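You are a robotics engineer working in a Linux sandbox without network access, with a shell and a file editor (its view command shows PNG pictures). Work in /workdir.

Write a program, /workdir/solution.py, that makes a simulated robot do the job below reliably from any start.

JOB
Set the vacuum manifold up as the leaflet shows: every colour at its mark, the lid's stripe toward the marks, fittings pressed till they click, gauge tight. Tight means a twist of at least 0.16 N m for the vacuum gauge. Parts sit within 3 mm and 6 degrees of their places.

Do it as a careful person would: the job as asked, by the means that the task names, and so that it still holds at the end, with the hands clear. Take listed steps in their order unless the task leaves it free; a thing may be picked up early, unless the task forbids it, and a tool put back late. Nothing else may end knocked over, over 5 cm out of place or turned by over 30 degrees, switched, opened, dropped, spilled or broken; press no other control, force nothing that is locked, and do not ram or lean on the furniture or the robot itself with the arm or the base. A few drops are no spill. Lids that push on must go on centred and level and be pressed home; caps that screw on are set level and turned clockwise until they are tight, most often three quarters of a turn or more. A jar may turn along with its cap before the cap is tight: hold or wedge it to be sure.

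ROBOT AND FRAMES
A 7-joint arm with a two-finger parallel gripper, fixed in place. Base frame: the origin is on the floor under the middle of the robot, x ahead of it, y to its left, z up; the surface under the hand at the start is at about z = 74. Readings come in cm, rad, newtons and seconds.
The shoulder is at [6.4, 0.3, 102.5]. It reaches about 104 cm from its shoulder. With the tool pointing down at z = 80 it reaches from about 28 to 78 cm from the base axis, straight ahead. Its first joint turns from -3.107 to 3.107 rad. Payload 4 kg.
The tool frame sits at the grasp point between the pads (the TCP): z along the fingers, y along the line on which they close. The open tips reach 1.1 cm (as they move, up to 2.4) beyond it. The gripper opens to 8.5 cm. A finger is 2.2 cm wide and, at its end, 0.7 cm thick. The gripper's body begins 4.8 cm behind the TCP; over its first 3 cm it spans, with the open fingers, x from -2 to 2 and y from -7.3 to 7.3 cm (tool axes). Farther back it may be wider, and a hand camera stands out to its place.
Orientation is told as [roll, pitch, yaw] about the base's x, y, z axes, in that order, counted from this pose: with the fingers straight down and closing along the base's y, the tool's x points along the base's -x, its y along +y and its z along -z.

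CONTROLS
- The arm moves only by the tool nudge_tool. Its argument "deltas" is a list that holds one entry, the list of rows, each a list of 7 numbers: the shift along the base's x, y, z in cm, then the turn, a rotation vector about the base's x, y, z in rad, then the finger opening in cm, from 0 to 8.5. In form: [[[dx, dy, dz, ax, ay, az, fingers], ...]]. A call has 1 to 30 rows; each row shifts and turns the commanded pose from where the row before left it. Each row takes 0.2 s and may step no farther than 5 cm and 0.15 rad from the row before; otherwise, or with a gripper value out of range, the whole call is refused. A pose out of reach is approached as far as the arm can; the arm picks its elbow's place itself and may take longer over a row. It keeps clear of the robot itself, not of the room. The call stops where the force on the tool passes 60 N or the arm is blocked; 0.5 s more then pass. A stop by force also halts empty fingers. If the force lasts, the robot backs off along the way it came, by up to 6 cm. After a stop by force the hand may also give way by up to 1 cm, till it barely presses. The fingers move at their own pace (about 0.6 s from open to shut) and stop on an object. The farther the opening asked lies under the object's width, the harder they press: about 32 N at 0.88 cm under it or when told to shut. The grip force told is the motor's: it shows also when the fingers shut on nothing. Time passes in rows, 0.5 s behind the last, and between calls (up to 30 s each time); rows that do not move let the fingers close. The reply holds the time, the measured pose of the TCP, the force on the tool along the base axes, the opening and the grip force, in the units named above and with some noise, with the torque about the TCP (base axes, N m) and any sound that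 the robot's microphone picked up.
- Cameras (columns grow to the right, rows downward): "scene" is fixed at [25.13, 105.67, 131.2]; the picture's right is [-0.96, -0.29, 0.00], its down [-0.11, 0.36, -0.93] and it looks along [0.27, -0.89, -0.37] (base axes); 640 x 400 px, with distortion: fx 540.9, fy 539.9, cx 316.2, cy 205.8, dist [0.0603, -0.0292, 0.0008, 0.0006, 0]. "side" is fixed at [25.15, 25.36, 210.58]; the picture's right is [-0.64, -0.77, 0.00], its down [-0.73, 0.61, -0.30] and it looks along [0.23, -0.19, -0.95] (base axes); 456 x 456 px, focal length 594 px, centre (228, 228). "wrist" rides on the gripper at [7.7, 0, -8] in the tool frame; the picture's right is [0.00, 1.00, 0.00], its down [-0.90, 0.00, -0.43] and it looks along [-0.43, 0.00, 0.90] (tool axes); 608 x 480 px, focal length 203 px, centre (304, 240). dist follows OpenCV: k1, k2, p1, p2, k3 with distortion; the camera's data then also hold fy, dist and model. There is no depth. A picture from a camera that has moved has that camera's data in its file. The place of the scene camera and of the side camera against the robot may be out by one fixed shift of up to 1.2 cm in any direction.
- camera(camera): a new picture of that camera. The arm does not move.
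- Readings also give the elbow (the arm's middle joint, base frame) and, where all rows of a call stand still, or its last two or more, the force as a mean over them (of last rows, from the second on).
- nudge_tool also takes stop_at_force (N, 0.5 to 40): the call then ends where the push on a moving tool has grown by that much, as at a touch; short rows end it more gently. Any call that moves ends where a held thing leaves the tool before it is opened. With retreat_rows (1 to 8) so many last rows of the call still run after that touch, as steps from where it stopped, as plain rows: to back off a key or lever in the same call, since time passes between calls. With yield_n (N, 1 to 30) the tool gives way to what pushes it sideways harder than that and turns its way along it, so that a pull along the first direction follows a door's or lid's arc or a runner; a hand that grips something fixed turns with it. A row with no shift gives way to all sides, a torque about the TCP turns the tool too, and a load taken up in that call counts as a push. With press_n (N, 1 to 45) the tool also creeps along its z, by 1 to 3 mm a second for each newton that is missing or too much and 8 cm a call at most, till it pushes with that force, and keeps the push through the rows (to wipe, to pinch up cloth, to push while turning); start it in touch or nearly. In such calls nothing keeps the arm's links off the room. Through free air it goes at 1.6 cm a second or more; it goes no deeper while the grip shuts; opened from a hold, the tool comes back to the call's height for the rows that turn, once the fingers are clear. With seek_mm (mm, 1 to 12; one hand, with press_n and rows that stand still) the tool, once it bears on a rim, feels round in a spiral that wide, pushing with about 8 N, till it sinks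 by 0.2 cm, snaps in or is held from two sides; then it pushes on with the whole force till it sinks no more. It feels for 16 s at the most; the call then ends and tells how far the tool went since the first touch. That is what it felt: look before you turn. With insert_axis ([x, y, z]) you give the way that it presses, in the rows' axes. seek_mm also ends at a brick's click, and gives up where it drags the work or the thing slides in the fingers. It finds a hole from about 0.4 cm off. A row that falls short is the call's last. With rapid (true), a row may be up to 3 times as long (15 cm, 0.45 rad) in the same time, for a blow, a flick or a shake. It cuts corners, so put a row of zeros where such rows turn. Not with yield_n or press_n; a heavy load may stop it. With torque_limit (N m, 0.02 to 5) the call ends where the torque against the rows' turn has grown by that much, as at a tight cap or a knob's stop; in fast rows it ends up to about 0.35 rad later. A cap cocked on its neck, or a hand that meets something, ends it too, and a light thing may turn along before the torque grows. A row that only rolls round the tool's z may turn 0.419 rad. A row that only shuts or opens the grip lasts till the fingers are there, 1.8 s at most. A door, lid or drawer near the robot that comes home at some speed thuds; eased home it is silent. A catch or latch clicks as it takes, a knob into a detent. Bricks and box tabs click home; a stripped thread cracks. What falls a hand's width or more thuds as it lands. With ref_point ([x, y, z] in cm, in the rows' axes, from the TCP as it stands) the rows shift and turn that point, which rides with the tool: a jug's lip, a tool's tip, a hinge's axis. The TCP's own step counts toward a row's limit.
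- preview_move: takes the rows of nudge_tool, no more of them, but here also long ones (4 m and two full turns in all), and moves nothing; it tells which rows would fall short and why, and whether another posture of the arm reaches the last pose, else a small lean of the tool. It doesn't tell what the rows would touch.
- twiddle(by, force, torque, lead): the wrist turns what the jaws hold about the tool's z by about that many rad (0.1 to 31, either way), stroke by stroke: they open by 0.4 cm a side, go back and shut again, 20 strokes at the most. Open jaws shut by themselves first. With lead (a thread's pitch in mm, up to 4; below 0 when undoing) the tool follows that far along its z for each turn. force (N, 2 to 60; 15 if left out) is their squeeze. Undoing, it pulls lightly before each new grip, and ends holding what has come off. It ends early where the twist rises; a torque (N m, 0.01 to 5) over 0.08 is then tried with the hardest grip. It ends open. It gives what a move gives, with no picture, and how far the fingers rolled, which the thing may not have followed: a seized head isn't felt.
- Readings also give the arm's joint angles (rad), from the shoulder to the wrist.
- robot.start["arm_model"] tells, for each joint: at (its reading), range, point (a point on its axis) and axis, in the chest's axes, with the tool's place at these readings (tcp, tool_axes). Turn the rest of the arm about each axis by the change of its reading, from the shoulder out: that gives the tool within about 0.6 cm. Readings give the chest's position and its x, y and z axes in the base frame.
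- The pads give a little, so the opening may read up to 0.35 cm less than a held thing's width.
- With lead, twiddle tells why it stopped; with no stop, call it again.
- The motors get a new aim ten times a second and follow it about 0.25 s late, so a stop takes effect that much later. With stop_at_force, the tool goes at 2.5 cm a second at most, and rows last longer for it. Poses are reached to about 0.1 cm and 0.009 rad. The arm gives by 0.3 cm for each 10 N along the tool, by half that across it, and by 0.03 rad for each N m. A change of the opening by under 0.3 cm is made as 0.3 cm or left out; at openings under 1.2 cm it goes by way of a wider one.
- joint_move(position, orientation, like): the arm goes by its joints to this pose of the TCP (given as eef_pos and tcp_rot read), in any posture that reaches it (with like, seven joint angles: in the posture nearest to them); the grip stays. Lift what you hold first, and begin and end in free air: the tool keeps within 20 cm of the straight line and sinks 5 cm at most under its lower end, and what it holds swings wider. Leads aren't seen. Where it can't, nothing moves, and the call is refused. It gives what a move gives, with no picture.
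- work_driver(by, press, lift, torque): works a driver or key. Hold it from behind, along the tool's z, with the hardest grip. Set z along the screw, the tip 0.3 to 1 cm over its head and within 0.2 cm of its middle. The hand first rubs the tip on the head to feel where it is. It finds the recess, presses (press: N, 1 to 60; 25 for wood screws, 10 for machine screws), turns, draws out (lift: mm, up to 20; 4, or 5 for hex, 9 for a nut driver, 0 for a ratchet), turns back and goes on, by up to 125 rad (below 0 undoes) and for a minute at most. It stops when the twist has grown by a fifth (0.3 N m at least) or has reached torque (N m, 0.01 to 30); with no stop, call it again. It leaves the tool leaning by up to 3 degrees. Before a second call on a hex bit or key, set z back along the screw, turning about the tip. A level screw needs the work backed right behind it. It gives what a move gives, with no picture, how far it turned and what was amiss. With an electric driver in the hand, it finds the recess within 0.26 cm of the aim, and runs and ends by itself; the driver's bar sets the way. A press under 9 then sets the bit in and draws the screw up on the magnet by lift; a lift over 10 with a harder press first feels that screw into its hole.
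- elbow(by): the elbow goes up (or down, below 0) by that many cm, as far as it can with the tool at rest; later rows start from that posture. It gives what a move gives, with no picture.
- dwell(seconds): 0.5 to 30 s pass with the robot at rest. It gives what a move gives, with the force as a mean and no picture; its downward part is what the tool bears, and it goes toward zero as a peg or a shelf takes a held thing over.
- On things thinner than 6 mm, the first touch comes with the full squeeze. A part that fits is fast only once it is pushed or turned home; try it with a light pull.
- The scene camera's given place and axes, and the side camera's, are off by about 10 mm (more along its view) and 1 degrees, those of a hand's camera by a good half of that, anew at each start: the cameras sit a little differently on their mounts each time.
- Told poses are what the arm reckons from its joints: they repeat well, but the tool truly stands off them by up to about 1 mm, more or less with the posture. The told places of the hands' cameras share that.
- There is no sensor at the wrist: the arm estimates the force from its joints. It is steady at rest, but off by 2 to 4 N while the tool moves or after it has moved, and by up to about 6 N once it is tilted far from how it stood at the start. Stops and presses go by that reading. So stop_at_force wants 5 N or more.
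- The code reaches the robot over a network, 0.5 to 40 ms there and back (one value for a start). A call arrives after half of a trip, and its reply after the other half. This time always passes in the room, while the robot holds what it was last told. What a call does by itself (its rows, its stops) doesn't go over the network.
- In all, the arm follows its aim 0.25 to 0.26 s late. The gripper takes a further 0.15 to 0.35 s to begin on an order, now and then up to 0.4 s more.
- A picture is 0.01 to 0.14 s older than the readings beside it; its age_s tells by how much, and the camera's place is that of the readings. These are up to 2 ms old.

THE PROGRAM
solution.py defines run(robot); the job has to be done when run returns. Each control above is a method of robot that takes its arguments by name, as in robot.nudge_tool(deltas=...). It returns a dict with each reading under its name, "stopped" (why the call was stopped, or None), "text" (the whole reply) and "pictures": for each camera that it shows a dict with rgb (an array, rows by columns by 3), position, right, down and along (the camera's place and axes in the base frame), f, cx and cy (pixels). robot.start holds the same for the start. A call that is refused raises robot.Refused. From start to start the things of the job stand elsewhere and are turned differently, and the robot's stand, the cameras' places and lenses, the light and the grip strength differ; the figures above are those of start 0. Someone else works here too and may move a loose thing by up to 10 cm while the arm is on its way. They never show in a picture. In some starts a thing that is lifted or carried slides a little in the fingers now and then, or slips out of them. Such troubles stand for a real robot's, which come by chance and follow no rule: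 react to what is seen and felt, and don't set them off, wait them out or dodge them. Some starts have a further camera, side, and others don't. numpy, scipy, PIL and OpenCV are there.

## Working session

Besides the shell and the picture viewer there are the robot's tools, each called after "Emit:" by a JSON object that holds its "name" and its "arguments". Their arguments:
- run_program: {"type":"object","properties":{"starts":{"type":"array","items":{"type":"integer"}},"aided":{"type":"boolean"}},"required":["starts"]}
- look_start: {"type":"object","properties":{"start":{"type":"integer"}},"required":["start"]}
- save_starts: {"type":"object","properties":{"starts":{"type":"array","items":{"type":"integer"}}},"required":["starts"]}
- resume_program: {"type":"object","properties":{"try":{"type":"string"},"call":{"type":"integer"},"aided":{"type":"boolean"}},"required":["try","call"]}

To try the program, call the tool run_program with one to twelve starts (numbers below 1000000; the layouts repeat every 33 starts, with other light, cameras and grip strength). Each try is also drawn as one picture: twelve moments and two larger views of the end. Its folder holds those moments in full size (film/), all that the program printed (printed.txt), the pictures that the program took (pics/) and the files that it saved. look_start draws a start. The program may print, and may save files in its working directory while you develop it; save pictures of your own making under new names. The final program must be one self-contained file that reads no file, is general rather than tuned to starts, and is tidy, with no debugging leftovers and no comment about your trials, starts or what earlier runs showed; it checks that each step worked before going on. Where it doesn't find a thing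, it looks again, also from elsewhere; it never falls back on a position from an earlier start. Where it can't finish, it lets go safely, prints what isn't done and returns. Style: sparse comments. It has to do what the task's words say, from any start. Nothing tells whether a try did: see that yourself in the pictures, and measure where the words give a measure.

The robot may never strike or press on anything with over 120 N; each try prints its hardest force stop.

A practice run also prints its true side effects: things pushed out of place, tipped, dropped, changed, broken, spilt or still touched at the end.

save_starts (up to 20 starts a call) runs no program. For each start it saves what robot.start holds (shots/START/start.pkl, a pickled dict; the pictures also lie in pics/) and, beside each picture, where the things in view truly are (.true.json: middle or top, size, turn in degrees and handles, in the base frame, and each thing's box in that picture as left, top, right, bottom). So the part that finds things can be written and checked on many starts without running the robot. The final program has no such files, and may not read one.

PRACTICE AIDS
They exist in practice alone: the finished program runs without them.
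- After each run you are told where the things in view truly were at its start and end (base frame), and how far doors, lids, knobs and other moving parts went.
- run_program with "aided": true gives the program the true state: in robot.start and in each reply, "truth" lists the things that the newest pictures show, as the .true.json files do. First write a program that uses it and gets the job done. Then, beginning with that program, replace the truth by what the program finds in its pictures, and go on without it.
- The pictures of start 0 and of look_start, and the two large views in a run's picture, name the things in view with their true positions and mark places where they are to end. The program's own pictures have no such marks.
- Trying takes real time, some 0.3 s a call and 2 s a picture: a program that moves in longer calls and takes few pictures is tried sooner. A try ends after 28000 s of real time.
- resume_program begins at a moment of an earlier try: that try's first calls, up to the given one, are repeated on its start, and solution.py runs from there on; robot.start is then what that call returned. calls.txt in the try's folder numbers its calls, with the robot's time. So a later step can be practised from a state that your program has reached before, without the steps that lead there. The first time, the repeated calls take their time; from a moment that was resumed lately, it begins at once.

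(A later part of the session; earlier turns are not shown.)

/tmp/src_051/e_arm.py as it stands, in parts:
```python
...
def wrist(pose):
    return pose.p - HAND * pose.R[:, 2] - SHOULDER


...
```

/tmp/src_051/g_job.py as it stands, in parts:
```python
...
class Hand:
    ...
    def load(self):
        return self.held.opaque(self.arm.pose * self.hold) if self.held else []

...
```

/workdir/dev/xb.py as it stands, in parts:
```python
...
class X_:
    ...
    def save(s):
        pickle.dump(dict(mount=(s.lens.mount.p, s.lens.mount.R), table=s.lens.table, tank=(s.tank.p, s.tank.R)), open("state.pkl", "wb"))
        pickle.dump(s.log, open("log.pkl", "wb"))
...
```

```bash
cd /workdir; cat > dev/ends.py <<'E'
from PIL import Image, ImageDraw
import glob,sys,re,numpy as np
ds=sorted(glob.glob('/workdir/runs/%s*'%sys.argv[1]))
W=Image.new('RGB',(1600,400*((len(ds)+3)//4)*1))
for k,d in enumerate(ds):
    f=np.array(Image.open(d+'/film.png').convert('RGB')).astype(int)[600:1000,:640]
    m=(f[...,0]>200)&(f[...,1]<70)&(f[...,2]>200)
    ys,xs=np.nonzero(m); cx,cy=(xs.min()+xs.max())//2,(ys.min()+ys.max())//2
    im=Image.open(sorted(glob.glob(d+'/film/*'))[-1]).convert('RGB'); s=im.size[0]/640
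    c=im.crop([int(v*s) for v in (cx-80,cy-80,cx+80,cy+80)]).resize((400,400),Image.LANCZOS)
    ImageDraw.Draw(c).text((4,4),d.split('_')[-1],fill=(255,255,0))
    W.paste(c,(400*(k%4),400*(k//4)))
W.save('/workdir/v/ends.png')
E
python3 dev/ends.py 051
```

```text
(no output)
```

View /workdir/v/ends.png

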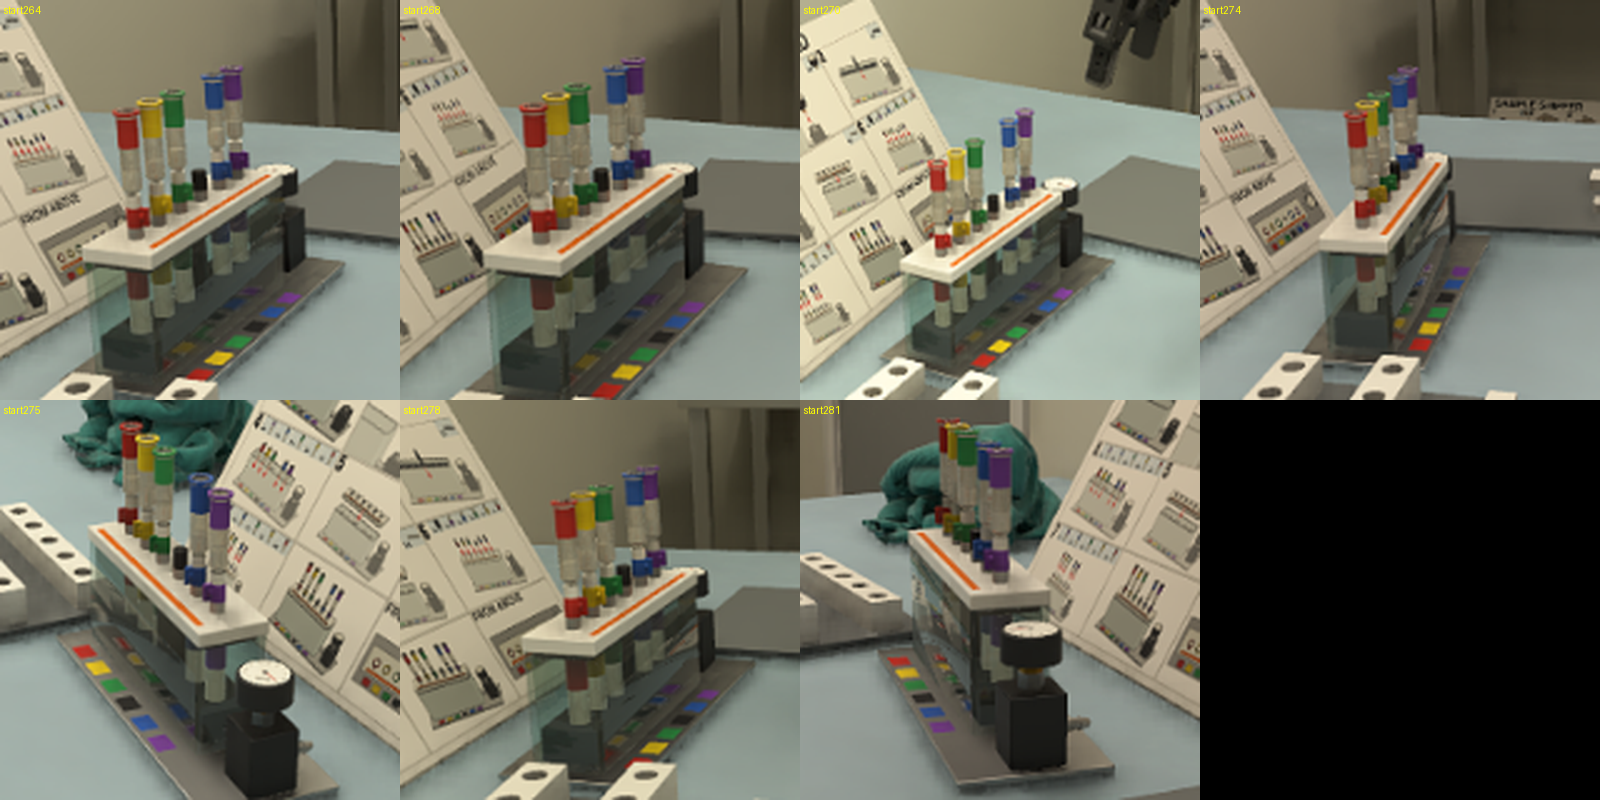

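```bash
cd /workdir; for d in runs/050_*; do echo $d; grep -h twiddle $d/log.txt | cut -c1-150; grep -h ' twiddle ' $d/replies.txt | tail -1 | cut -c1-420; done; grep -c twiddle runs/051_*/calls.txt
```

```text
runs/050_start232
  76   201   twiddle [ 68.07 -23.08  84.55] None 12.008
  77   260   twiddle [ 68.23 -23.14  84.52] None 12.008
  78   275   twiddle [ 68.09 -23.18  84.58] the twist at the wrist rose to the torque asked for 0.733
78 twiddle {'by': 12.0, 'force': 15, 'torque': 0.22, 'lead': 1.0} 0 clock: 274.6 | eef_pos: [68.09, -23.18, 84.58] | tcp_rot: [0.002, 0.012, 0.873] | force: [-1.2, -1.2, 2.2] | mean force: [-1.09, -1.17, 2.19] | torque: [0.08, -0.07, -0.19] | opening: 6.15 | gripper_force: 0.0 | joint angles: [-0.206, 1.051, 0.433, 0.819, -0.372, 1.337, -1.744] | elbow: [41.71, -8.1, 123.21] | chest position: [-0.0, -0.02, 102.5] | c
runs/050_start234
  79   232   twiddle [ 55.76 -27.93  84.63] None 12.008
  80   292   twiddle [ 55.81 -28.01  84.48] None 12.008
  81   307   twiddle [ 55.82 -27.97  84.56] the twist at the wrist rose to the torque asked for 0.716
81 twiddle {'by': 12.0, 'force': 15, 'torque': 0.22, 'lead': 1.0} 0 clock: 306.6 | eef_pos: [55.82, -27.97, 84.56] | tcp_rot: [-0.019, 0.009, 0.712] | force: [0.9, -0.2, 0.0] | mean force: [0.8, -0.2, -0.03] | torque: [0.06, 0.03, -0.2] | opening: 6.17 | gripper_force: 0.0 | joint angles: [-0.202, 0.841, 0.578, 1.349, -0.466, 1.072, -1.588] | elbow: [36.81, -6.99, 130.29] | chest position: [0.01, 0.0, 102.48] | chest
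runs/050_start239
  86   234   twiddle [ 62.9  -23.47  84.64] None 12.008
  87   294   twiddle [ 62.99 -23.47  84.6 ] None 12.008
  88   308   twiddle [ 62.88 -23.5   84.65] the twist at the wrist rose to the torque asked for 0.733
88 twiddle {'by': 12.0, 'force': 15, 'torque': 0.22, 'lead': 1.0} 0 clock: 308.0 | eef_pos: [62.88, -23.5, 84.65] | tcp_rot: [-0.01, 0.014, 0.801] | force: [-0.2, -2.2, 0.1] | mean force: [-0.17, -2.16, 0.04] | torque: [0.2, -0.04, -0.06] | opening: 6.16 | gripper_force: 0.1 | joint angles: [-0.148, 0.93, 0.525, 1.122, -0.433, 1.187, -1.689] | elbow: [39.48, -5.71, 127.41] | chest position: [-0.01, -0.01, 102.49] | c
runs/050_start240
  76   207   twiddle [ 61.46 -13.02  84.72] None 12.008
  77   268   twiddle [ 61.52 -12.96  84.7 ] None 12.008
  78   282   twiddle [ 61.42 -13.02  84.71] the twist at the wrist rose to the torque asked for 0.716
78 twiddle {'by': 12.0, 'force': 15, 'torque': 0.22, 'lead': 1.0} 0 clock: 282.1 | eef_pos: [61.42, -13.02, 84.71] | tcp_rot: [-0.024, 0.014, 0.916] | force: [-0.6, -2.1, 0.5] | mean force: [-0.59, -1.94, 0.46] | torque: [0.27, -0.26, -0.12] | opening: 6.16 | gripper_force: 0.1 | joint angles: [0.079, 0.831, 0.564, 1.358, -0.443, 1.061, -1.681] | elbow: [37.31, 1.8, 130.61] | chest position: [0.01, 0.01, 102.47] | ch
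runs/050_start247
  79   204   twiddle [ 68.59 -16.72  84.66] None 12.008
  80   264   twiddle [ 68.63 -16.75  84.51] None 12.008
  81   279   twiddle [ 68.66 -16.73  84.52] the twist at the wrist rose to the torque asked for 0.733
81 twiddle {'by': 12.0, 'force': 15, 'torque': 0.22, 'lead': 1.0} 0 clock: 278.9 | eef_pos: [68.66, -16.73, 84.52] | tcp_rot: [0.014, -0.009, 0.918] | force: [1.8, 0.7, -0.7] | mean force: [1.86, 0.82, -0.68] | torque: [-0.23, 0.28, 0.19] | opening: 6.16 | gripper_force: 0.0 | joint angles: [-0.11, 1.012, 0.426, 0.908, -0.384, 1.297, -1.765] | elbow: [41.5, -4.49, 124.61] | chest position: [-0.02, -0.0, 102.48] | che
runs/050_start251
  74   204   twiddle [ 65.93 -19.57  84.52] None 12.008
  75   264   twiddle [ 65.84 -19.58  84.36] None 12.008
  76   278   twiddle [ 65.89 -19.62  84.43] the twist at the wrist rose to the torque asked for 0.733
76 twiddle {'by': 12.0, 'force': 15, 'torque': 0.22, 'lead': 1.0} 0 clock: 278.5 | eef_pos: [65.89, -19.62, 84.43] | tcp_rot: [0.0, -0.019, 0.961] | force: [-1.5, -0.8, 2.0] | mean force: [-1.53, -0.8, 1.99] | torque: [0.16, -0.16, 0.2] | opening: 6.16 | gripper_force: 0.0 | joint angles: [-0.138, 0.956, 0.445, 1.045, -0.405, 1.213, -1.627] | elbow: [40.09, -5.3, 126.5] | chest position: [-0.0, 0.01, 102.48] | chest 
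runs/050_start257
  80   206   twiddle [ 62.38 -26.77  84.75] None 12.008
  81   267   twiddle [ 62.47 -26.87  84.59] None 12.008
  82   282   twiddle [ 62.34 -26.79  84.63] the twist at the wrist rose to the torque asked for 0.733
82 twiddle {'by': 12.0, 'force': 15, 'torque': 0.22, 'lead': 1.0} 0 clock: 281.5 | eef_pos: [62.34, -26.79, 84.63] | tcp_rot: [0.002, 0.012, 0.682] | force: [-1.3, -1.1, -0.1] | mean force: [-1.38, -1.17, -0.06] | torque: [0.13, -0.37, -0.03] | opening: 6.14 | gripper_force: 0.1 | joint angles: [-0.222, 0.958, 0.515, 1.058, -0.429, 1.23, -1.77] | elbow: [39.59, -8.19, 126.4] | chest position: [0.01, 0.0, 102.47] | ch
runs/051_start264/calls.txt:3
runs/051_start268/calls.txt:3
runs/051_start270/calls.txt:3
runs/051_start274/calls.txt:3
runs/051_start275/calls.txt:3
runs/051_start278/calls.txt:3
runs/051_start281/calls.txt:3
```

Emit:
{"name": "run_program", "arguments": {"starts": [5001,5004,5006,5002,5007,5010,5012]}}

```text
start 5001: the program ran to its end; ended at 1502 s after 712 calls; force stops 0; side effects: none; picture: runs/052_start5001/film.png
truly, at the start (base frame, cm): manifold tank middle [64.7, 0.0, 79.1], turned -86.0 degrees; collection rack middle [76.2, -31.4, 78.7], turned 177.0 degrees; manifold lid middle [57.0, -32.4, 76.4], turned -93.0 degrees; red collection tube middle [66.7, 34.7, 79.2], turned -90.0 degrees; yellow collection tube middle [66.7, 22.1, 79.2], turned -90.0 degrees; green collection tube middle [66.7, 30.5, 79.2], turned -90.0 degrees; blue collection tube middle [66.7, 38.9, 79.2], turned -90.0 degrees; purple collection tube middle [66.7, 26.3, 79.2], turned -90.0 degrees; red stopcock middle [40.6, 26.1, 74.5], turned -164.0 degrees; red filter column middle [44.3, 33.6, 75.5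], turned 105.0 degrees; yellow stopcock middle [52.9, 34.6, 75.7], turned 131.0 degrees; yellow filter column middle [61.4, 27.3, 75.9], turned -168.0 degrees; green stopcock middle [44.3, 24.2, 75.0], turned -21.0 degrees; green filter column middle [53.3, 29.9, 75.9], turned 21.0 degrees; blanking plug middle [43.1, -16.5, 74.6], turned 8.0 degrees; blue stopcock middle [56.2, 23.5, 75.7], turned 6.0 degrees
truly, at the end (base frame, cm): manifold tank middle [63.2, -0.7, 79.1], turned -85.0 degrees; collection rack middle [63.4, 2.7, 79.3], turned -85.0 degrees; manifold lid middle [57.0, -32.4, 76.4], turned -93.0 degrees; red collection tube middle [62.6, 11.0, 79.5], turned -61.0 degrees; yellow collection tube middle [63.0, 7.7, 79.5], turned -40.0 degrees; green collection tube middle [63.3, 4.4, 79.5], turned -175.0 degrees; blue collection tube middle [63.9, -2.9, 81.6], turned 130.0 degrees; purple collection tube middle [64.0, -5.6, 79.5], turned 93.0 degrees; red stopcock middle [40.6, 26.1, 74.5], turned -164.0 degrees; red filter column middle [44.3, 33.6, 75.5], turned 105.0 degrees; yellow stopcock middle [54.4, 40.3, 75.6], turned 28.0 degrees; yellow filter column middle [61.4, 27.3, 75.9], turned -168.0 degrees; green stopcock middle [44.3, 24.2, 75.0], turned -21.0 degrees; green filter column middle [52.5, 40.7, 75.9], turned 12.0 degrees; blanking plug middle [43.1, -16.5, 74.6], turned 8.0 degrees; blue stopcock middle [56.3, 39.2, 75.6], turned 0.0 degrees
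Not done: blue tube, lid, red stopcock, yellow stopcock, green stopcock, blue stopcock, purple stopcock, plug, red column, yellow column, green column, blue column, purple column

start 5004: the program ran to its end; ended at 1979 s after 1213 calls; force stops 0; side effects: none; picture: runs/052_start5004/film.png
truly, at the start (base frame, cm): manifold tank middle [65.4, 0.3, 79.1], turned -84.0 degrees; collection rack middle [77.3, -32.1, 78.7], turned 8.0 degrees; manifold lid middle [58.4, -32.4, 76.4], turned -86.0 degrees; red collection tube middle [66.7, 34.7, 79.2], turned -90.0 degrees; yellow collection tube middle [66.7, 22.1, 79.2], turned -90.0 degrees; green collection tube middle [66.7, 30.5, 79.2], turned -90.0 degrees; blue collection tube middle [66.7, 38.9, 79.2], turned -90.0 degrees; purple collection tube middle [66.7, 26.3, 79.2], turned -90.0 degrees; red stopcock middle [55.6, 26.9, 75.6], turned 69.0 degrees; red filter column middle [62.2, 32.5, 75.9], turned -26.0 degrees; yellow stopcock middle [53.3, 31.7, 75.6], turned 153.0 degrees; yellow filter column middle [54.3, 35.7, 75.9], turned 155.0 degrees; green stopcock middle [44.2, 43.0, 74.5], turned 132.0 degrees; green filter column middle [62.0, 24.5, 75.9], turned -171.0 degrees; blanking plug middle [46.8, -21.8, 75.7], turned 46.0 degrees; blue stopcock middle [47.0, 26.2, 75.6], turned 106.0 degrees
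truly, at the end (base frame, cm): manifold tank middle [65.4, 0.3, 79.1], turned -84.0 degrees; collection rack middle [65.4, 3.5, 79.3], turned 97.0 degrees; manifold lid middle [65.3, 3.4, 84.9], turned -84.0 degrees; red collection tube middle [64.5, 11.7, 79.5], turned 142.0 degrees; yellow collection tube middle [64.8, 8.4, 79.5], turned -54.0 degrees; green collection tube middle [65.1, 5.2, 79.5], turned -174.0 degrees; blue collection tube middle [66.0, -1.4, 79.5], turned -53.0 degrees; purple collection tube middle [66.4, -4.7, 79.5], turned 51.0 degrees; red stopcock middle [64.1, 11.6, 87.1], turned -84.0 degrees; red filter column middle [64.4, 11.6, 91.4], turned -117.0 degrees; yellow stopcock middle [64.5, 8.3, 87.1], turned -84.0 degrees; yellow filter column middle [64.8, 8.4, 91.4], turned 52.0 degrees; green stopcock middle [64.9, 5.0, 87.1], turned -83.0 degrees; green filter column middle [65.1, 5.1, 91.4], turned 83.0 degrees; blanking plug middle [65.5, 1.8, 86.7], turned -141.0 degrees; blue stopcock middle [65.6, -1.5, 87.1], turned -84.0 degrees
The manifold is set up.

start 5006: the program ran to its end; ended at 2039 s after 1188 calls; force stops 0; side effects: none; picture: runs/052_start5006/film.png
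truly, at the start (base frame, cm): manifold tank middle [71.2, -9.4, 79.1], turned -76.0 degrees; collection rack middle [81.0, -41.0, 78.9], turned 159.0 degrees; manifold lid middle [65.3, -41.1, 76.4], turned -86.0 degrees; red collection tube middle [71.7, 24.7, 79.2], turned -90.0 degrees; yellow collection tube middle [71.7, 12.1, 79.2], turned -90.0 degrees; green collection tube middle [71.7, 20.5, 79.2], turned -90.0 degrees; blue collection tube middle [71.7, 28.9, 79.2], turned -90.0 degrees; purple collection tube middle [71.7, 16.3, 79.2], turned -90.0 degrees; red stopcock middle [48.6, 16.1, 74.5], turned 101.0 degrees; red filter column middle [66.1, 26.6, 75.9], turned 170.0 degrees; yellow stopcock middle [49.9, 32.5, 74.8], turned 70.0 degrees; yellow filter column middle [52.5, 20.9, 76.1], turned -125.0 degrees; green stopcock middle [60.3, 28.3, 75.6], turned -114.0 degrees; green filter column middle [63.7, 16.3, 78.9], turned -90.0 degrees; blanking plug middle [55.5, -20.4, 74.6], turned -70.0 degrees; blue stopcock middle [59.3, 24.1, 75.6], turned -46.0 degrees
truly, at the end (base frame, cm): manifold tank middle [71.2, -9.5, 79.1], turned -76.0 degrees; collection rack middle [70.8, -6.2, 79.3], turned 104.0 degrees; manifold lid middle [70.7, -6.3, 84.9], turned -76.0 degrees; red collection tube middle [68.7, 1.9, 79.5], turned 149.0 degrees; yellow collection tube middle [69.6, -1.3, 79.5], turned -47.0 degrees; green collection tube middle [70.5, -4.6, 79.5], turned -166.0 degrees; blue collection tube middle [72.0, -10.9, 79.5], turned -61.0 degrees; purple collection tube middle [72.8, -14.1, 79.5], turned 59.0 degrees; red stopcock middle [68.4, 1.6, 87.1], turned -76.0 degrees; red filter column middle [68.7, 1.7, 91.4], turned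 104.0 degrees; yellow stopcock middle [69.2, -1.6, 87.1], turned -76.0 degrees; yellow filter column middle [69.5, -1.5, 91.4], turned -74.0 degrees; green stopcock middle [70.0, -4.8, 87.1], turned -76.0 degrees; green filter column middle [70.3, -4.7, 91.4], turned -76.0 degrees; blanking plug middle [71.1, -7.9, 86.7], turned -169.0 degrees; blue stopcock middle [71.6, -11.2, 87.1], turned -75.0 degrees
The manifold is set up.

start 5002: the program ran to its end; ended at 1864 s after 1106 calls; force stops 0; side effects: none; picture: runs/052_start5002/film.png
truly, at the start (base frame, cm): manifold tank middle [71.3, -14.0, 79.1], turned -91.0 degrees; collection rack middle [75.7, -46.2, 79.0], turned 75.0 degrees; manifold lid middle [64.7, -46.0, 76.4], turned -96.0 degrees; red collection tube middle [71.7, 19.7, 79.2], turned -90.0 degrees; yellow collection tube middle [71.7, 7.1, 79.2], turned -90.0 degrees; green collection tube middle [71.7, 15.5, 79.2], turned -90.0 degrees; blue collection tube middle [71.7, 23.9, 79.2], turned -90.0 degrees; purple collection tube middle [71.7, 11.3, 79.2], turned -90.0 degrees; red stopcock middle [51.9, 26.0, 75.6], turned 156.0 degrees; red filter column middle [52.2, 11.4, 75.9], turned -23.0 degrees; yellow stopcock middle [67.3, 19.3, 75.6], turned -127.0 degrees; yellow filter column middle [58.9, 15.7, 75.9], turned 11.0 degrees; green stopcock middle [48.8, 23.5, 74.6], turned 38.0 degrees; green filter column middle [59.9, 23.0, 75.9], turned 171.0 degrees; blanking plug middle [49.3, -20.7, 74.6], turned 141.0 degrees; blue stopcock middle [45.8, 17.5, 74.5], turned -179.0 degrees
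truly, at the end (base frame, cm): manifold tank middle [71.3, -14.0, 79.1], turned -91.0 degrees; collection rack middle [71.6, -10.8, 79.3], turned 89.0 degrees; manifold lid middle [71.6, -10.8, 84.9], turned -91.0 degrees; red collection tube middle [71.6, -2.5, 79.5], turned -17.0 degrees; yellow collection tube middle [71.7, -5.9, 79.5], turned 60.0 degrees; green collection tube middle [71.7, -9.2, 79.5], turned -1.0 degrees; blue collection tube middle [71.5, -15.7, 79.5], turned 90.0 degrees; purple collection tube middle [71.4, -19.1, 79.5], turned 44.0 degrees; red stopcock middle [71.4, -2.6, 87.1], turned -91.0 degrees; red filter column middle [71.7, -2.6, 91.4], turned 41.0 degrees; yellow stopcock middle [71.3, -5.9, 87.1], turned -90.0 degrees; yellow filter column middle [71.6, -5.9, 91.4], turned 101.0 degrees; green stopcock middle [71.3, -9.2, 87.1], turned -92.0 degrees; green filter column middle [71.6, -9.2, 91.4], turned -108.0 degrees; blanking plug middle [71.6, -12.5, 86.7], turned -172.0 degrees; blue stopcock middle [71.2, -15.8, 87.1], turned -91.0 degrees
The manifold is set up.

start 5007: the program ran to its end; ended at 1810 s after 1119 calls; force stops 0; side effects: none; picture: runs/052_start5007/film.png
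truly, at the start (base frame, cm): manifold tank middle [59.5, -5.3, 79.1], turned -95.0 degrees; collection rack middle [71.4, -41.9, 78.9], turned 174.0 degrees; manifold lid middle [56.0, -36.5, 76.4], turned -91.0 degrees; red collection tube middle [61.7, 29.7, 79.2], turned -90.0 degrees; yellow collection tube middle [61.7, 17.1, 79.2], turned -90.0 degrees; green collection tube middle [61.7, 25.5, 79.2], turned -90.0 degrees; blue collection tube middle [61.7, 33.9, 79.2], turned -90.0 degrees; purple collection tube middle [61.7, 21.3, 79.2], turned -90.0 degrees; red stopcock middle [42.2, 24.2, 75.6], turned 48.0 degrees; red filter column middle [57.4, 25.6, 75.9], turned -139.0 degrees; yellow stopcock middle [49.1, 23.7, 75.6], turned -58.0 degrees; yellow filter column middle [38.8, 33.0, 75.3], turned -134.0 degrees; green stopcock middle [59.1, 29.7, 75.9], turned -27.0 degrees; green filter column middle [53.7, 21.3, 78.9], turned -90.0 degrees; blanking plug middle [49.1, -14.3, 74.6], turned 31.0 degrees; blue stopcock middle [43.0, 28.0, 75.6], turned 40.0 degrees
truly, at the end (base frame, cm): manifold tank middle [65.1, -3.2, 79.1], turned -98.0 degrees; collection rack middle [65.9, -0.1, 79.3], turned 82.0 degrees; manifold lid middle [65.8, 0.0, 84.9], turned -98.0 degrees; red collection tube middle [67.2, 8.1, 79.5], turned 127.0 degrees; yellow collection tube middle [66.7, 4.8, 79.5], turned 112.0 degrees; green collection tube middle [66.3, 1.5, 79.5], turned -9.0 degrees; blue collection tube middle [65.3, -5.0, 79.5], turned 67.0 degrees; purple collection tube middle [64.8, -8.2, 79.5], turned -53.0 degrees; red stopcock middle [66.7, 8.2, 87.1], turned -98.0 degrees; red filter column middle [67.0, 8.2, 91.4], turned 22.0 degrees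; yellow stopcock middle [66.2, 4.9, 87.1], turned -98.0 degrees; yellow filter column middle [66.5, 4.9, 91.4], turned -143.0 degrees; green stopcock middle [65.8, 1.7, 87.1], turned -97.0 degrees; green filter column middle [66.1, 1.6, 91.4], turned 38.0 degrees; blanking plug middle [65.6, -1.6, 86.7], turned 170.0 degrees; blue stopcock middle [64.8, -4.9, 87.1], turned -99.0 degrees
The manifold is set up.

start 5010: the program ran to its end; ended at 1864 s after 1148 calls; force stops 0; side effects: none; picture: runs/052_start5010/film.png
truly, at the start (base frame, cm): manifold tank middle [71.0, -5.6, 79.1], turned -85.0 degrees; collection rack middle [76.9, -40.3, 79.0], turned -88.0 degrees; manifold lid middle [67.9, -40.6, 76.4], turned -88.0 degrees; red collection tube middle [71.7, 29.7, 79.2], turned -90.0 degrees; yellow collection tube middle [71.7, 17.1, 79.2], turned -90.0 degrees; green collection tube middle [71.7, 25.5, 79.2], turned -90.0 degrees; blue collection tube middle [71.7, 33.9, 79.2], turned -90.0 degrees; purple collection tube middle [71.7, 21.3, 79.2], turned -90.0 degrees; red stopcock middle [55.4, 17.1, 77.1], turned -90.0 degrees; red filter column middle [49.1, 20.6, 75.5], turned 128.0 degrees; yellow stopcock middle [68.0, 22.9, 75.6], turned 135.0 degrees; yellow filter column middle [60.1, 32.5, 75.9], turned -4.0 degrees; green stopcock middle [58.4, 19.5, 75.6], turned 177.0 degrees; green filter column middle [67.1, 33.6, 75.9], turned 158.0 degrees; blanking plug middle [48.5, -21.1, 74.6], turned -53.0 degrees; blue stopcock middle [48.3, 29.4, 74.5], turned 144.0 degrees
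truly, at the end (base frame, cm): manifold tank middle [71.0, -5.6, 79.1], turned -85.0 degrees; collection rack middle [71.1, -2.4, 79.3], turned -85.0 degrees; manifold lid middle [71.0, -2.4, 84.9], turned -85.0 degrees; red collection tube middle [70.4, 5.8, 79.5], turned -40.0 degrees; yellow collection tube middle [70.6, 2.5, 79.5], turned -84.0 degrees; green collection tube middle [70.9, -0.7, 79.5], turned -175.0 degrees; blue collection tube middle [71.5, -7.4, 79.5], turned -70.0 degrees; purple collection tube middle [72.0, -10.5, 79.5], turned 50.0 degrees; red stopcock middle [70.1, 5.8, 87.1], turned -86.0 degrees; red filter column middle [70.3, 5.9, 91.4], turned 60.0 degrees; yellow stopcock middle [70.3, 2.6, 87.1], turned -86.0 degrees; yellow filter column middle [70.6, 2.6, 91.4], turned 148.0 degrees; green stopcock middle [70.6, -0.7, 87.1], turned -86.0 degrees; green filter column middle [70.9, -0.7, 91.4], turned -165.0 degrees; blanking plug middle [71.2, -4.0, 86.7], turned 158.0 degrees; blue stopcock middle [71.1, -7.3, 87.1], turned -85.0 degrees
The manifold is set up.

start 5012: the program ran to its end; ended at 2185 s after 1314 calls; force stops 0; side effects: none; picture: runs/052_start5012/film.png
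truly, at the start (base frame, cm): manifold tank middle [54.4, -14.9, 79.1], turned -88.0 degrees; collection rack middle [58.0, -46.3, 79.0], turned -82.0 degrees; manifold lid middle [47.4, -47.6, 76.4], turned -86.0 degrees; red collection tube middle [56.6, 19.7, 79.2], turned -92.0 degrees; yellow collection tube middle [56.1, 7.1, 79.2], turned -92.0 degrees; green collection tube middle [56.4, 15.5, 79.2], turned -92.0 degrees; blue collection tube middle [56.8, 23.9, 79.2], turned -92.0 degrees; purple collection tube middle [56.3, 11.3, 79.2], turned -92.0 degrees; red stopcock middle [43.9, 18.5, 75.6], turned 58.0 degrees; red filter column middle [36.3, 26.2, 75.8], turned 136.0 degrees; yellow stopcock middle [34.5, 9.8, 74.8], turned 169.0 degrees; yellow filter column middle [52.8, 25.6, 75.8], turned -35.0 degrees; green stopcock middle [51.7, 18.7, 75.6], turned 103.0 degrees; green filter column middle [51.9, 12.7, 75.9], turned 150.0 degrees; blanking plug middle [41.5, -30.3, 74.6], turned -69.0 degrees; blue stopcock middle [36.9, 18.0, 75.6], turned -77.0 degrees
truly, at the end (base frame, cm): manifold tank middle [54.4, -14.9, 79.1], turned -88.0 degrees; collection rack middle [54.8, -11.6, 79.3], turned 92.0 degrees; manifold lid middle [54.6, -11.7, 84.9], turned -88.0 degrees; red collection tube middle [54.4, -3.3, 79.5], turned 137.0 degrees; yellow collection tube middle [54.6, -6.7, 79.5], turned 123.0 degrees; green collection tube middle [54.8, -9.9, 79.5], turned -178.0 degrees; blue collection tube middle [55.0, -16.5, 79.5], turned 107.0 degrees; purple collection tube middle [55.1, -19.8, 79.5], turned 93.0 degrees; red stopcock middle [53.9, -3.5, 87.1], turned -88.0 degrees; red filter column middle [54.2, -3.4, 91.4], turned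 -115.0 degrees; yellow stopcock middle [54.1, -6.7, 87.1], turned -89.0 degrees; yellow filter column middle [54.4, -6.7, 91.4], turned -147.0 degrees; green stopcock middle [54.2, -10.0, 87.1], turned -88.0 degrees; green filter column middle [54.5, -10.0, 91.4], turned 52.0 degrees; blanking plug middle [54.6, -13.3, 86.7], turned -152.0 degrees; blue stopcock middle [54.5, -16.6, 87.1], turned -88.0 degrees
The manifold is set up.
```

View /workdir/runs/052_start5001/film.png

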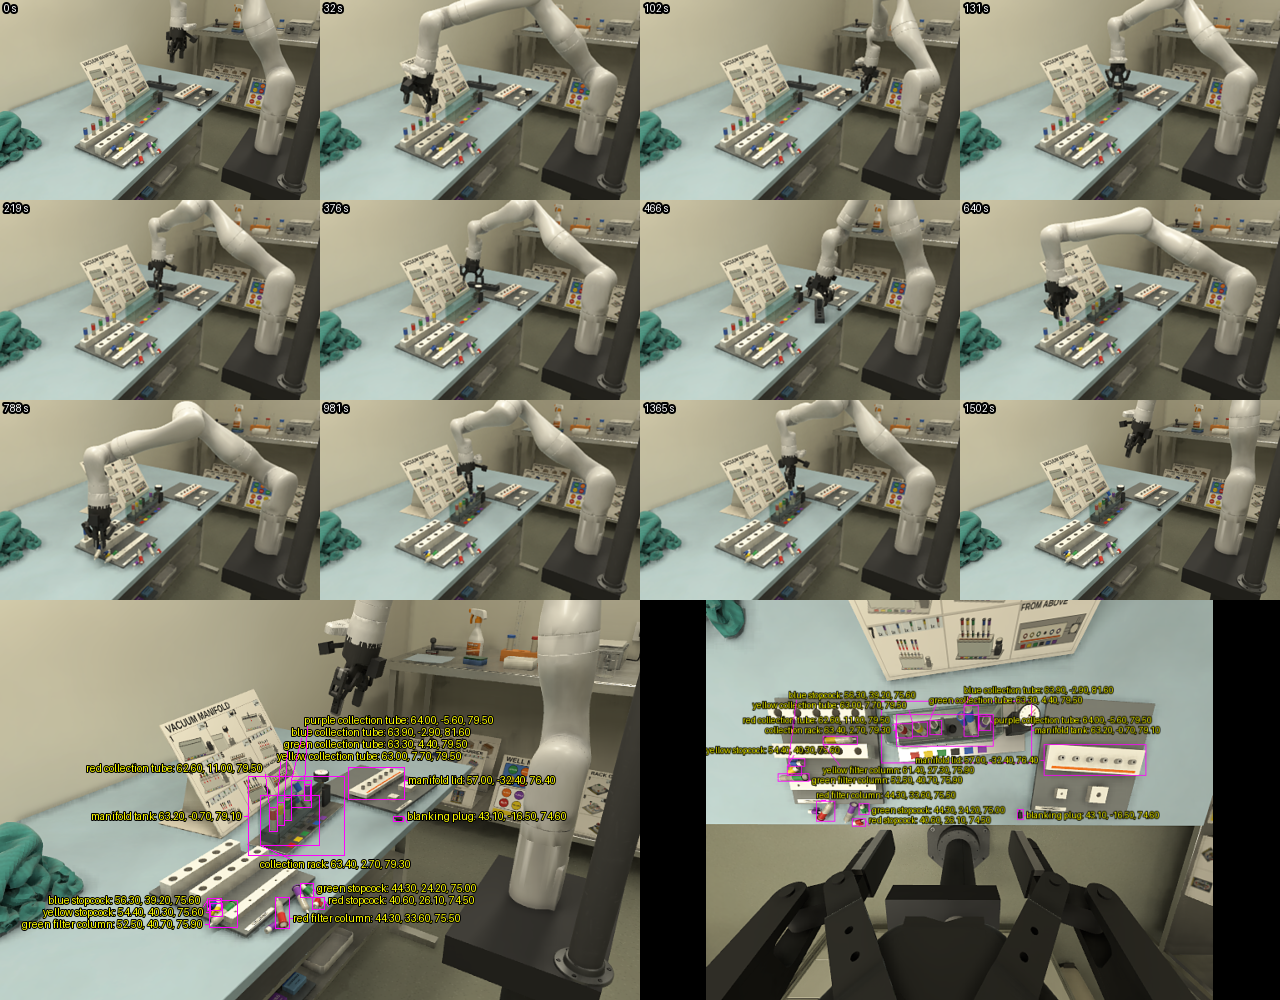

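```bash
cd /workdir; python3 dev/ends.py 052; d=runs/052_start5001; python3 - <<'E'
import json,glob,os,re
import numpy as np
d='/workdir/runs/052_start5001'
calls={int(l.split()[0]):l.split() for l in open(d+'/calls.txt') if l[0].isdigit()}
fs=sorted(glob.glob(d+'/pics/*wrist.json'),key=lambda f:int(os.path.basename(f).split('_')[0]))
print(len(fs)); j=json.load(open(fs[5])); print(j)
for f in fs:
    n=int(os.path.basename(f).split('_')[0]); j=json.load(open(f))
    if n>170: print(n,calls.get(n,['',''])[1],np.round(j['position'],1).tolist(),np.round(j['along'],1).tolist(),sep=' ',end=' | ')
E
```

```text
176
{'position': [56.14, 2.6, 96.93], 'right': [-0.8531, 0.4997, -0.1498], 'down': [0.37, 0.7819, 0.5017], 'along': [0.3678, 0.3726, -0.852], 'f': 202.7, 'cx': 304.0, 'cy': 240.0, 'age_s': 0.048}
177 481.0 [56.9, -4.3, 92.8] [-0.4, -0.2, -0.9] | 183 490.3 [58.8, 38.0, 102.0] [0.2, -0.3, -0.9] | 185 493.9 [60.9, 16.9, 102.0] [0.2, -0.3, -0.9] | 187 499.7 [52.8, -2.1, 102.0] [0.2, -0.3, -0.9] | 190 503.2 [60.8, -24.2, 102.0] [0.2, -0.3, -0.9] | 192 506.0 [66.0, -45.8, 102.2] [0.3, 0.3, -0.9] | 195 508.8 [44.4, -8.0, 92.6] [0.3, 0.4, -0.9] | 197 511.4 [55.6, -4.3, 92.4] [-0.4, 0.1, -0.9] | 201 517.1 [43.4, -11.9, 93.2] [0.4, 0.2, -0.9] | 208 529.0 [43.6, -12.0, 92.8] [0.4, 0.2, -0.9] | 210 531.3 [72.5, 3.6, 101.4] [-0.4, -0.0, -0.9] | 223 553.9 [67.7, -1.8, 93.9] [-0.4, -0.0, -0.9] | 225 556.0 [64.4, 10.3, 93.9] [-0.4, -0.0, -0.9] | 227 558.7 [69.6, 40.7, 90.9] [-0.4, -0.0, -0.9] | 229 560.5 [61.5, 32.3, 90.9] [-0.2, 0.3, -0.9] | 235 566.0 [59.0, 34.6, 94.9] [0.4, 0.0, -0.9] | 242 583.9 [59.1, 34.6, 95.6] [0.4, -0.0, -0.9] | 246 588.4 [59.3, 5.8, 95.7] [0.3, 0.3, -0.9] | 248 595.3 [59.1, 5.6, 94.6] [0.3, 0.3, -0.9] | 260 613.9 [58.9, 11.7, 91.5] [0.4, 0.4, -0.8] | 262 615.3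 [65.1, 5.0, 91.5] [0.5, 0.3, -0.8] | 264 617.7 [62.4, 18.9, 91.3] [0.7, 0.5, -0.6] | 266 621.3 [73.1, 19.3, 91.1] [0.3, 0.5, -0.8] | 272 639.3 [59.1, 21.9, 95.0] [0.4, 0.0, -0.9] | 279 645.8 [59.0, 22.2, 95.6] [0.4, -0.0, -0.9] | 282 650.7 [59.4, 2.4, 95.8] [0.3, 0.3, -0.9] | 295 667.4 [62.0, 13.5, 91.1] [0.3, 0.3, -0.9] | 297 670.3 [65.4, 1.6, 91.4] [0.6, 0.3, -0.8] | 299 671.5 [62.2, 27.1, 91.0] [0.6, 0.3, -0.8] | 301 674.9 [70.6, 25.2, 90.9] [0.4, 0.5, -0.8] | 306 697.3 [59.0, 30.4, 94.9] [0.4, -0.0, -0.9] | 314 714.5 [59.1, 30.6, 95.5] [0.4, -0.0, -0.9] | 316 715.7 [64.0, 12.6, 95.7] [0.0, -0.4, -0.9] | 328 730.4 [58.6, 8.0, 91.2] [-0.2, -0.4, -0.9] | 330 738.3 [66.5, 9.3, 92.2] [-0.4, -0.0, -0.9] | 332 739.6 [59.4, 31.9, 90.2] [-0.4, -0.0, -0.9] | 334 743.0 [59.3, 21.1, 90.4] [-0.4, -0.0, -0.9] | 337 746.7 [53.9, 21.6, 88.0] [-0.4, -0.0, -0.9] | 339 748.8 [56.1, 29.7, 87.9] [-0.4, -0.0, -0.9] | 351 765.8 [61.9, 22.6, 91.1] [0.6, 0.1, -0.8] | 353 767.1 [64.2, 31.2, 91.1] [0.6, 0.1, -0.8] | 357 781.5 [59.1, 26.1, 95.2] [0.4, -0.0, -0.9] | 364 788.2 [59.0, 26.4, 95.6] [0.4, -0.0, -0.9] | 367 798.5 [73.1, -4.6, 96.0] [-0.4, -0.0, -0.9] | 380 820.6 [65.0, 1.8, 91.1] [-0.4, -0.0, -0.9] | 382 821.5 [65.0, -10.7, 91.0] [-0.4, -0.0, -0.9] | 384 823.8 [55.9, 44.1, 87.4] [-0.4, -0.0, -0.9] | 386 826.0 [54.0, 36.1, 87.5] [-0.4, 0.2, -0.9] | 388 827.0 [57.5, 47.4, 86.4] [-0.4, 0.2, -0.9] | 390 835.2 [53.3, 40.0, 86.5] [-0.4, 0.2, -0.9] | 394 837.3 [59.1, 34.0, 88.2] [-0.2, 0.5, -0.8] | 401 857.3 [59.2, 34.0, 88.7] [-0.2, 0.5, -0.8] | 413 884.9 [47.9, 6.8, 85.9] [0.4, -0.6, -0.7] | 415 887.6 [53.2, 1.7, 85.7] [-0.2, -0.4, -0.9] | 419 890.4 [46.9, 9.1, 90.0] [0.3, -0.5, -0.8] | 426 895.2 [46.9, 9.3, 89.6] [0.3, -0.6, -0.8] | 430 900.6 [62.0, 9.6, 91.3] [0.2, -0.7, -0.6] | 432 902.4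 [61.9, 9.6, 90.1] [0.2, -0.7, -0.6] | 438 931.1 [63.0, 9.6, 90.8] [0.1, -0.8, -0.6] | 440 932.6 [62.5, 9.7, 90.2] [0.2, -0.8, -0.6] | 454 952.5 [70.2, 0.8, 91.4] [0.1, -0.8, -0.6] | 456 953.4 [58.5, -1.7, 91.1] [0.0, -0.4, -0.9] | 458 954.3 [57.1, 2.0, 90.3] [0.0, -0.4, -0.9] | 460 956.2 [62.9, -3.5, 90.6] [-0.4, -0.2, -0.9] | 462 974.7 [52.4, -0.1, 99.0] [-0.4, 0.0, -0.9] | 464 975.7 [62.0, -7.6, 98.9] [-0.4, 0.0, -0.9] | 466 976.6 [63.6, 4.4, 98.9] [-0.4, 0.0, -0.9] | 468 977.4 [61.6, 47.1, 102.2] [0.3, -0.3, -0.9] | 470 980.5 [63.5, 25.9, 102.2] [0.3, -0.3, -0.9] | 472 998.8 [55.4, 7.0, 102.2] [0.3, -0.3, -0.9] | 474 999.7 [63.5, -15.1, 102.2] [0.3, -0.3, -0.9] | 476 1001.1 [63.6, -36.3, 102.4] [-0.2, -0.1, -1.0] | 479 1002.9 [69.4, 34.1, 91.1] [-0.4, -0.0, -0.9] | 481 1021.8 [66.3, 45.7, 91.1] [-0.4, -0.0, -0.9] | 485 1024.6 [72.0, 35.9, 96.2] [-0.3, 0.2, -1.0] | 492 1047.3 [72.1, 35.7, 96.4] [-0.3, 0.2, -1.0] | 494 1048.8 [58.3, -5.8, 97.0] [0.3, 0.2, -1.0] | 496 1059.9 [58.6, -6.4, 95.7] [0.3, 0.2, -1.0] | 498 1063.4 [58.6, -6.6, 95.6] [0.3, 0.2, -1.0] | 504 1069.4 [58.8, -6.8, 95.5] [0.2, 0.2, -1.0] | 506 1072.5 [58.6, -6.6, 95.6] [0.3, 0.2, -1.0] | 508 1073.8 [58.5, -6.6, 95.6] [0.3, 0.2, -1.0] | 515 1085.7 [58.4, -6.8, 95.4] [0.3, 0.2, -0.9] | 517 1086.6 [58.5, -6.5, 95.5] [0.3, 0.2, -0.9] | 519 1088.4 [56.8, -7.7, 94.1] [0.4, 0.3, -0.9] | 525 1099.0 [56.9, -7.1, 93.9] [0.4, 0.3, -0.9] | 527 1100.3 [55.1, -8.4, 91.7] [0.5, 0.4, -0.7] | 529 1101.3 [55.2, -8.4, 91.5] [0.6, 0.4, -0.7] | 550 1149.3 [46.8, -5.6, 89.4] [0.3, -0.6, -0.7] | 552 1150.8 [44.8, -14.0, 89.4] [0.5, -0.3, -0.8] | 554 1169.6 [47.9, -11.6, 85.7] [0.3, -0.5, -0.8] | 556 1170.5 [55.7, -12.9, 85.7] [-0.4, -0.1, -0.9] | 560 1172.9 [58.4, -24.5, 84.8] [-0.4, 0.6, -0.7] | 567 1202.4 [58.3, -24.4, 84.4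] [-0.4, 0.6, -0.7] | 569 1204.4 [57.3, -2.8, 98.1] [0.7, 0.0, -0.7] | 571 1206.1 [57.2, -2.8, 97.0] [0.7, 0.0, -0.7] | 574 1213.2 [56.6, -2.1, 96.6] [0.7, 0.0, -0.7] | 580 1225.6 [56.3, -2.7, 96.7] [0.7, 0.0, -0.7] | 582 1231.4 [55.5, -2.4, 96.0] [0.8, 0.0, -0.6] | 584 1232.3 [54.8, -2.5, 95.2] [0.8, 0.0, -0.6] | 590 1238.8 [53.5, -2.0, 93.8] [0.9, 0.0, -0.5] | 592 1243.4 [52.7, -2.3, 92.9] [0.9, 0.0, -0.4] | 594 1244.7 [52.8, -2.3, 92.8] [0.9, 0.0, -0.4] | 601 1266.3 [53.0, -2.5, 92.8] [0.9, 0.0, -0.4] | 603 1268.8 [52.7, -2.4, 92.7] [0.9, 0.0, -0.4] | 623 1299.7 [56.7, -2.1, 94.5] [0.1, -0.0, -1.0] | 625 1313.5 [63.1, 4.2, 93.5] [-0.4, 0.0, -0.9] | 630 1316.9 [71.2, -4.1, 97.6] [-0.4, 0.1, -0.9] | 637 1334.4 [71.2, -3.9, 97.1] [-0.4, 0.1, -0.9] | 639 1340.3 [58.5, -5.7, 96.8] [0.3, 0.2, -1.0] | 641 1343.8 [58.8, -5.5, 95.9] [0.2, 0.2, -1.0] | 643 1346.0 [59.7, -4.9, 96.4] [0.2, 0.1, -1.0] | 651 1354.1 [59.6, -5.2, 96.6] [0.2, 0.1, -1.0] | 653 1363.2 [59.8, -5.2, 96.3] [0.2, 0.1, -1.0] | 655 1364.2 [59.8, -5.0, 96.3] [0.2, 0.1, -1.0] | 664 1372.1 [59.8, -5.2, 96.6] [0.2, 0.1, -1.0] | 666 1373.4 [59.2, -5.6, 96.0] [0.2, 0.2, -1.0] | 668 1374.2 [59.2, -5.6, 95.9] [0.2, 0.2, -1.0] | 674 1395.5 [58.3, -5.3, 95.7] [0.2, 0.2, -1.0] | 676 1397.2 [59.4, -5.8, 96.0] [0.2, 0.2, -1.0] | 678 1398.0 [59.0, -5.9, 95.7] [0.2, 0.2, -1.0] | 696 1444.7 [57.6, -2.2, 93.2] [0.1, 0.0, -1.0] | 698 1463.7 [63.3, 4.1, 93.2] [-0.4, 0.0, -0.9] | 702 1484.7 [56.6, -5.2, 97.6] [0.4, 0.1, -0.9] | 710 1493.0 [57.0, -5.2, 97.6] [0.3, 0.1, -0.9] | 712 1502.1 [56.1, -7.6, 94.6] [0.4, 0.3, -0.8] | 714  [56.5, -7.4, 93.7] [0.4, 0.3, -0.8] | 716  [56.4, -7.4, 93.4] [0.5, 0.3, -0.8] | 722  [56.2, -7.9, 93.3] [0.5, 0.3, -0.8] | 724  [54.8, -8.6, 91.1] [0.6, 0.4, -0.7] | 726  [55.0, -8.5, 91.0] [0.6, 0.4, -0.7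] | 732  [55.0, -8.9, 90.8] [0.6, 0.4, -0.7] | 739  [55.2, -8.6, 90.7] [0.6, 0.4, -0.7] | 741  [55.2, -8.7, 90.8] [0.6, 0.4, -0.7] | 743  [55.1, -8.8, 90.9] [0.6, 0.4, -0.7] | 
```

```bash
cd /workdir; cat > dev/pm.py <<'E'
from PIL import Image, ImageDraw
import sys,glob
d=glob.glob('/workdir/runs/%s*'%sys.argv[1])[0]; cols=int(sys.argv[2]); ns=sys.argv[3:]
w,h=520,360
W=Image.new('RGB',(w*cols,h*((len(ns)+cols-1)//cols)))
for k,n in enumerate(ns):
    im=Image.open('%s/pics/%03d_wrist.png'%(d,int(n))).convert('RGB').crop((109,30,499,300)).resize((w,h),Image.LANCZOS)
    ImageDraw.Draw(im).text((4,4),n,fill=(255,0,0)); W.paste(im,(w*(k%cols),h*(k//cols)))
W.save('/workdir/v/a.png')
E
python3 dev/pm.py 052_start5001 3 332 334 337 339 384 386 394 401 413 432 440 456; ls runs/052_start5001/pics | grep png | sort -n | head -40 | tr '\n' ' '
```

```text
000_scene.png 000_side.png 000_wrist.png 006_wrist.png 009_wrist.png 011_wrist.png 014_wrist.png 016_wrist.png 019_wrist.png 021_wrist.png 023_wrist.png 026_wrist.png 029_wrist.png 032_wrist.png 034_wrist.png 036_wrist.png 039_wrist.png 041_wrist.png 043_wrist.png 046_wrist.png 048_wrist.png 054_wrist.png 062_wrist.png 066_wrist.png 079_wrist.png 082_wrist.png 086_wrist.png 104_wrist.png 106_wrist.png 111_wrist.png 118_wrist.png 126_wrist.png 128_wrist.png 130_wrist.png 132_wrist.png 135_wrist.png 137_wrist.png 139_wrist.png 144_wrist.png 151_wrist.png 
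```

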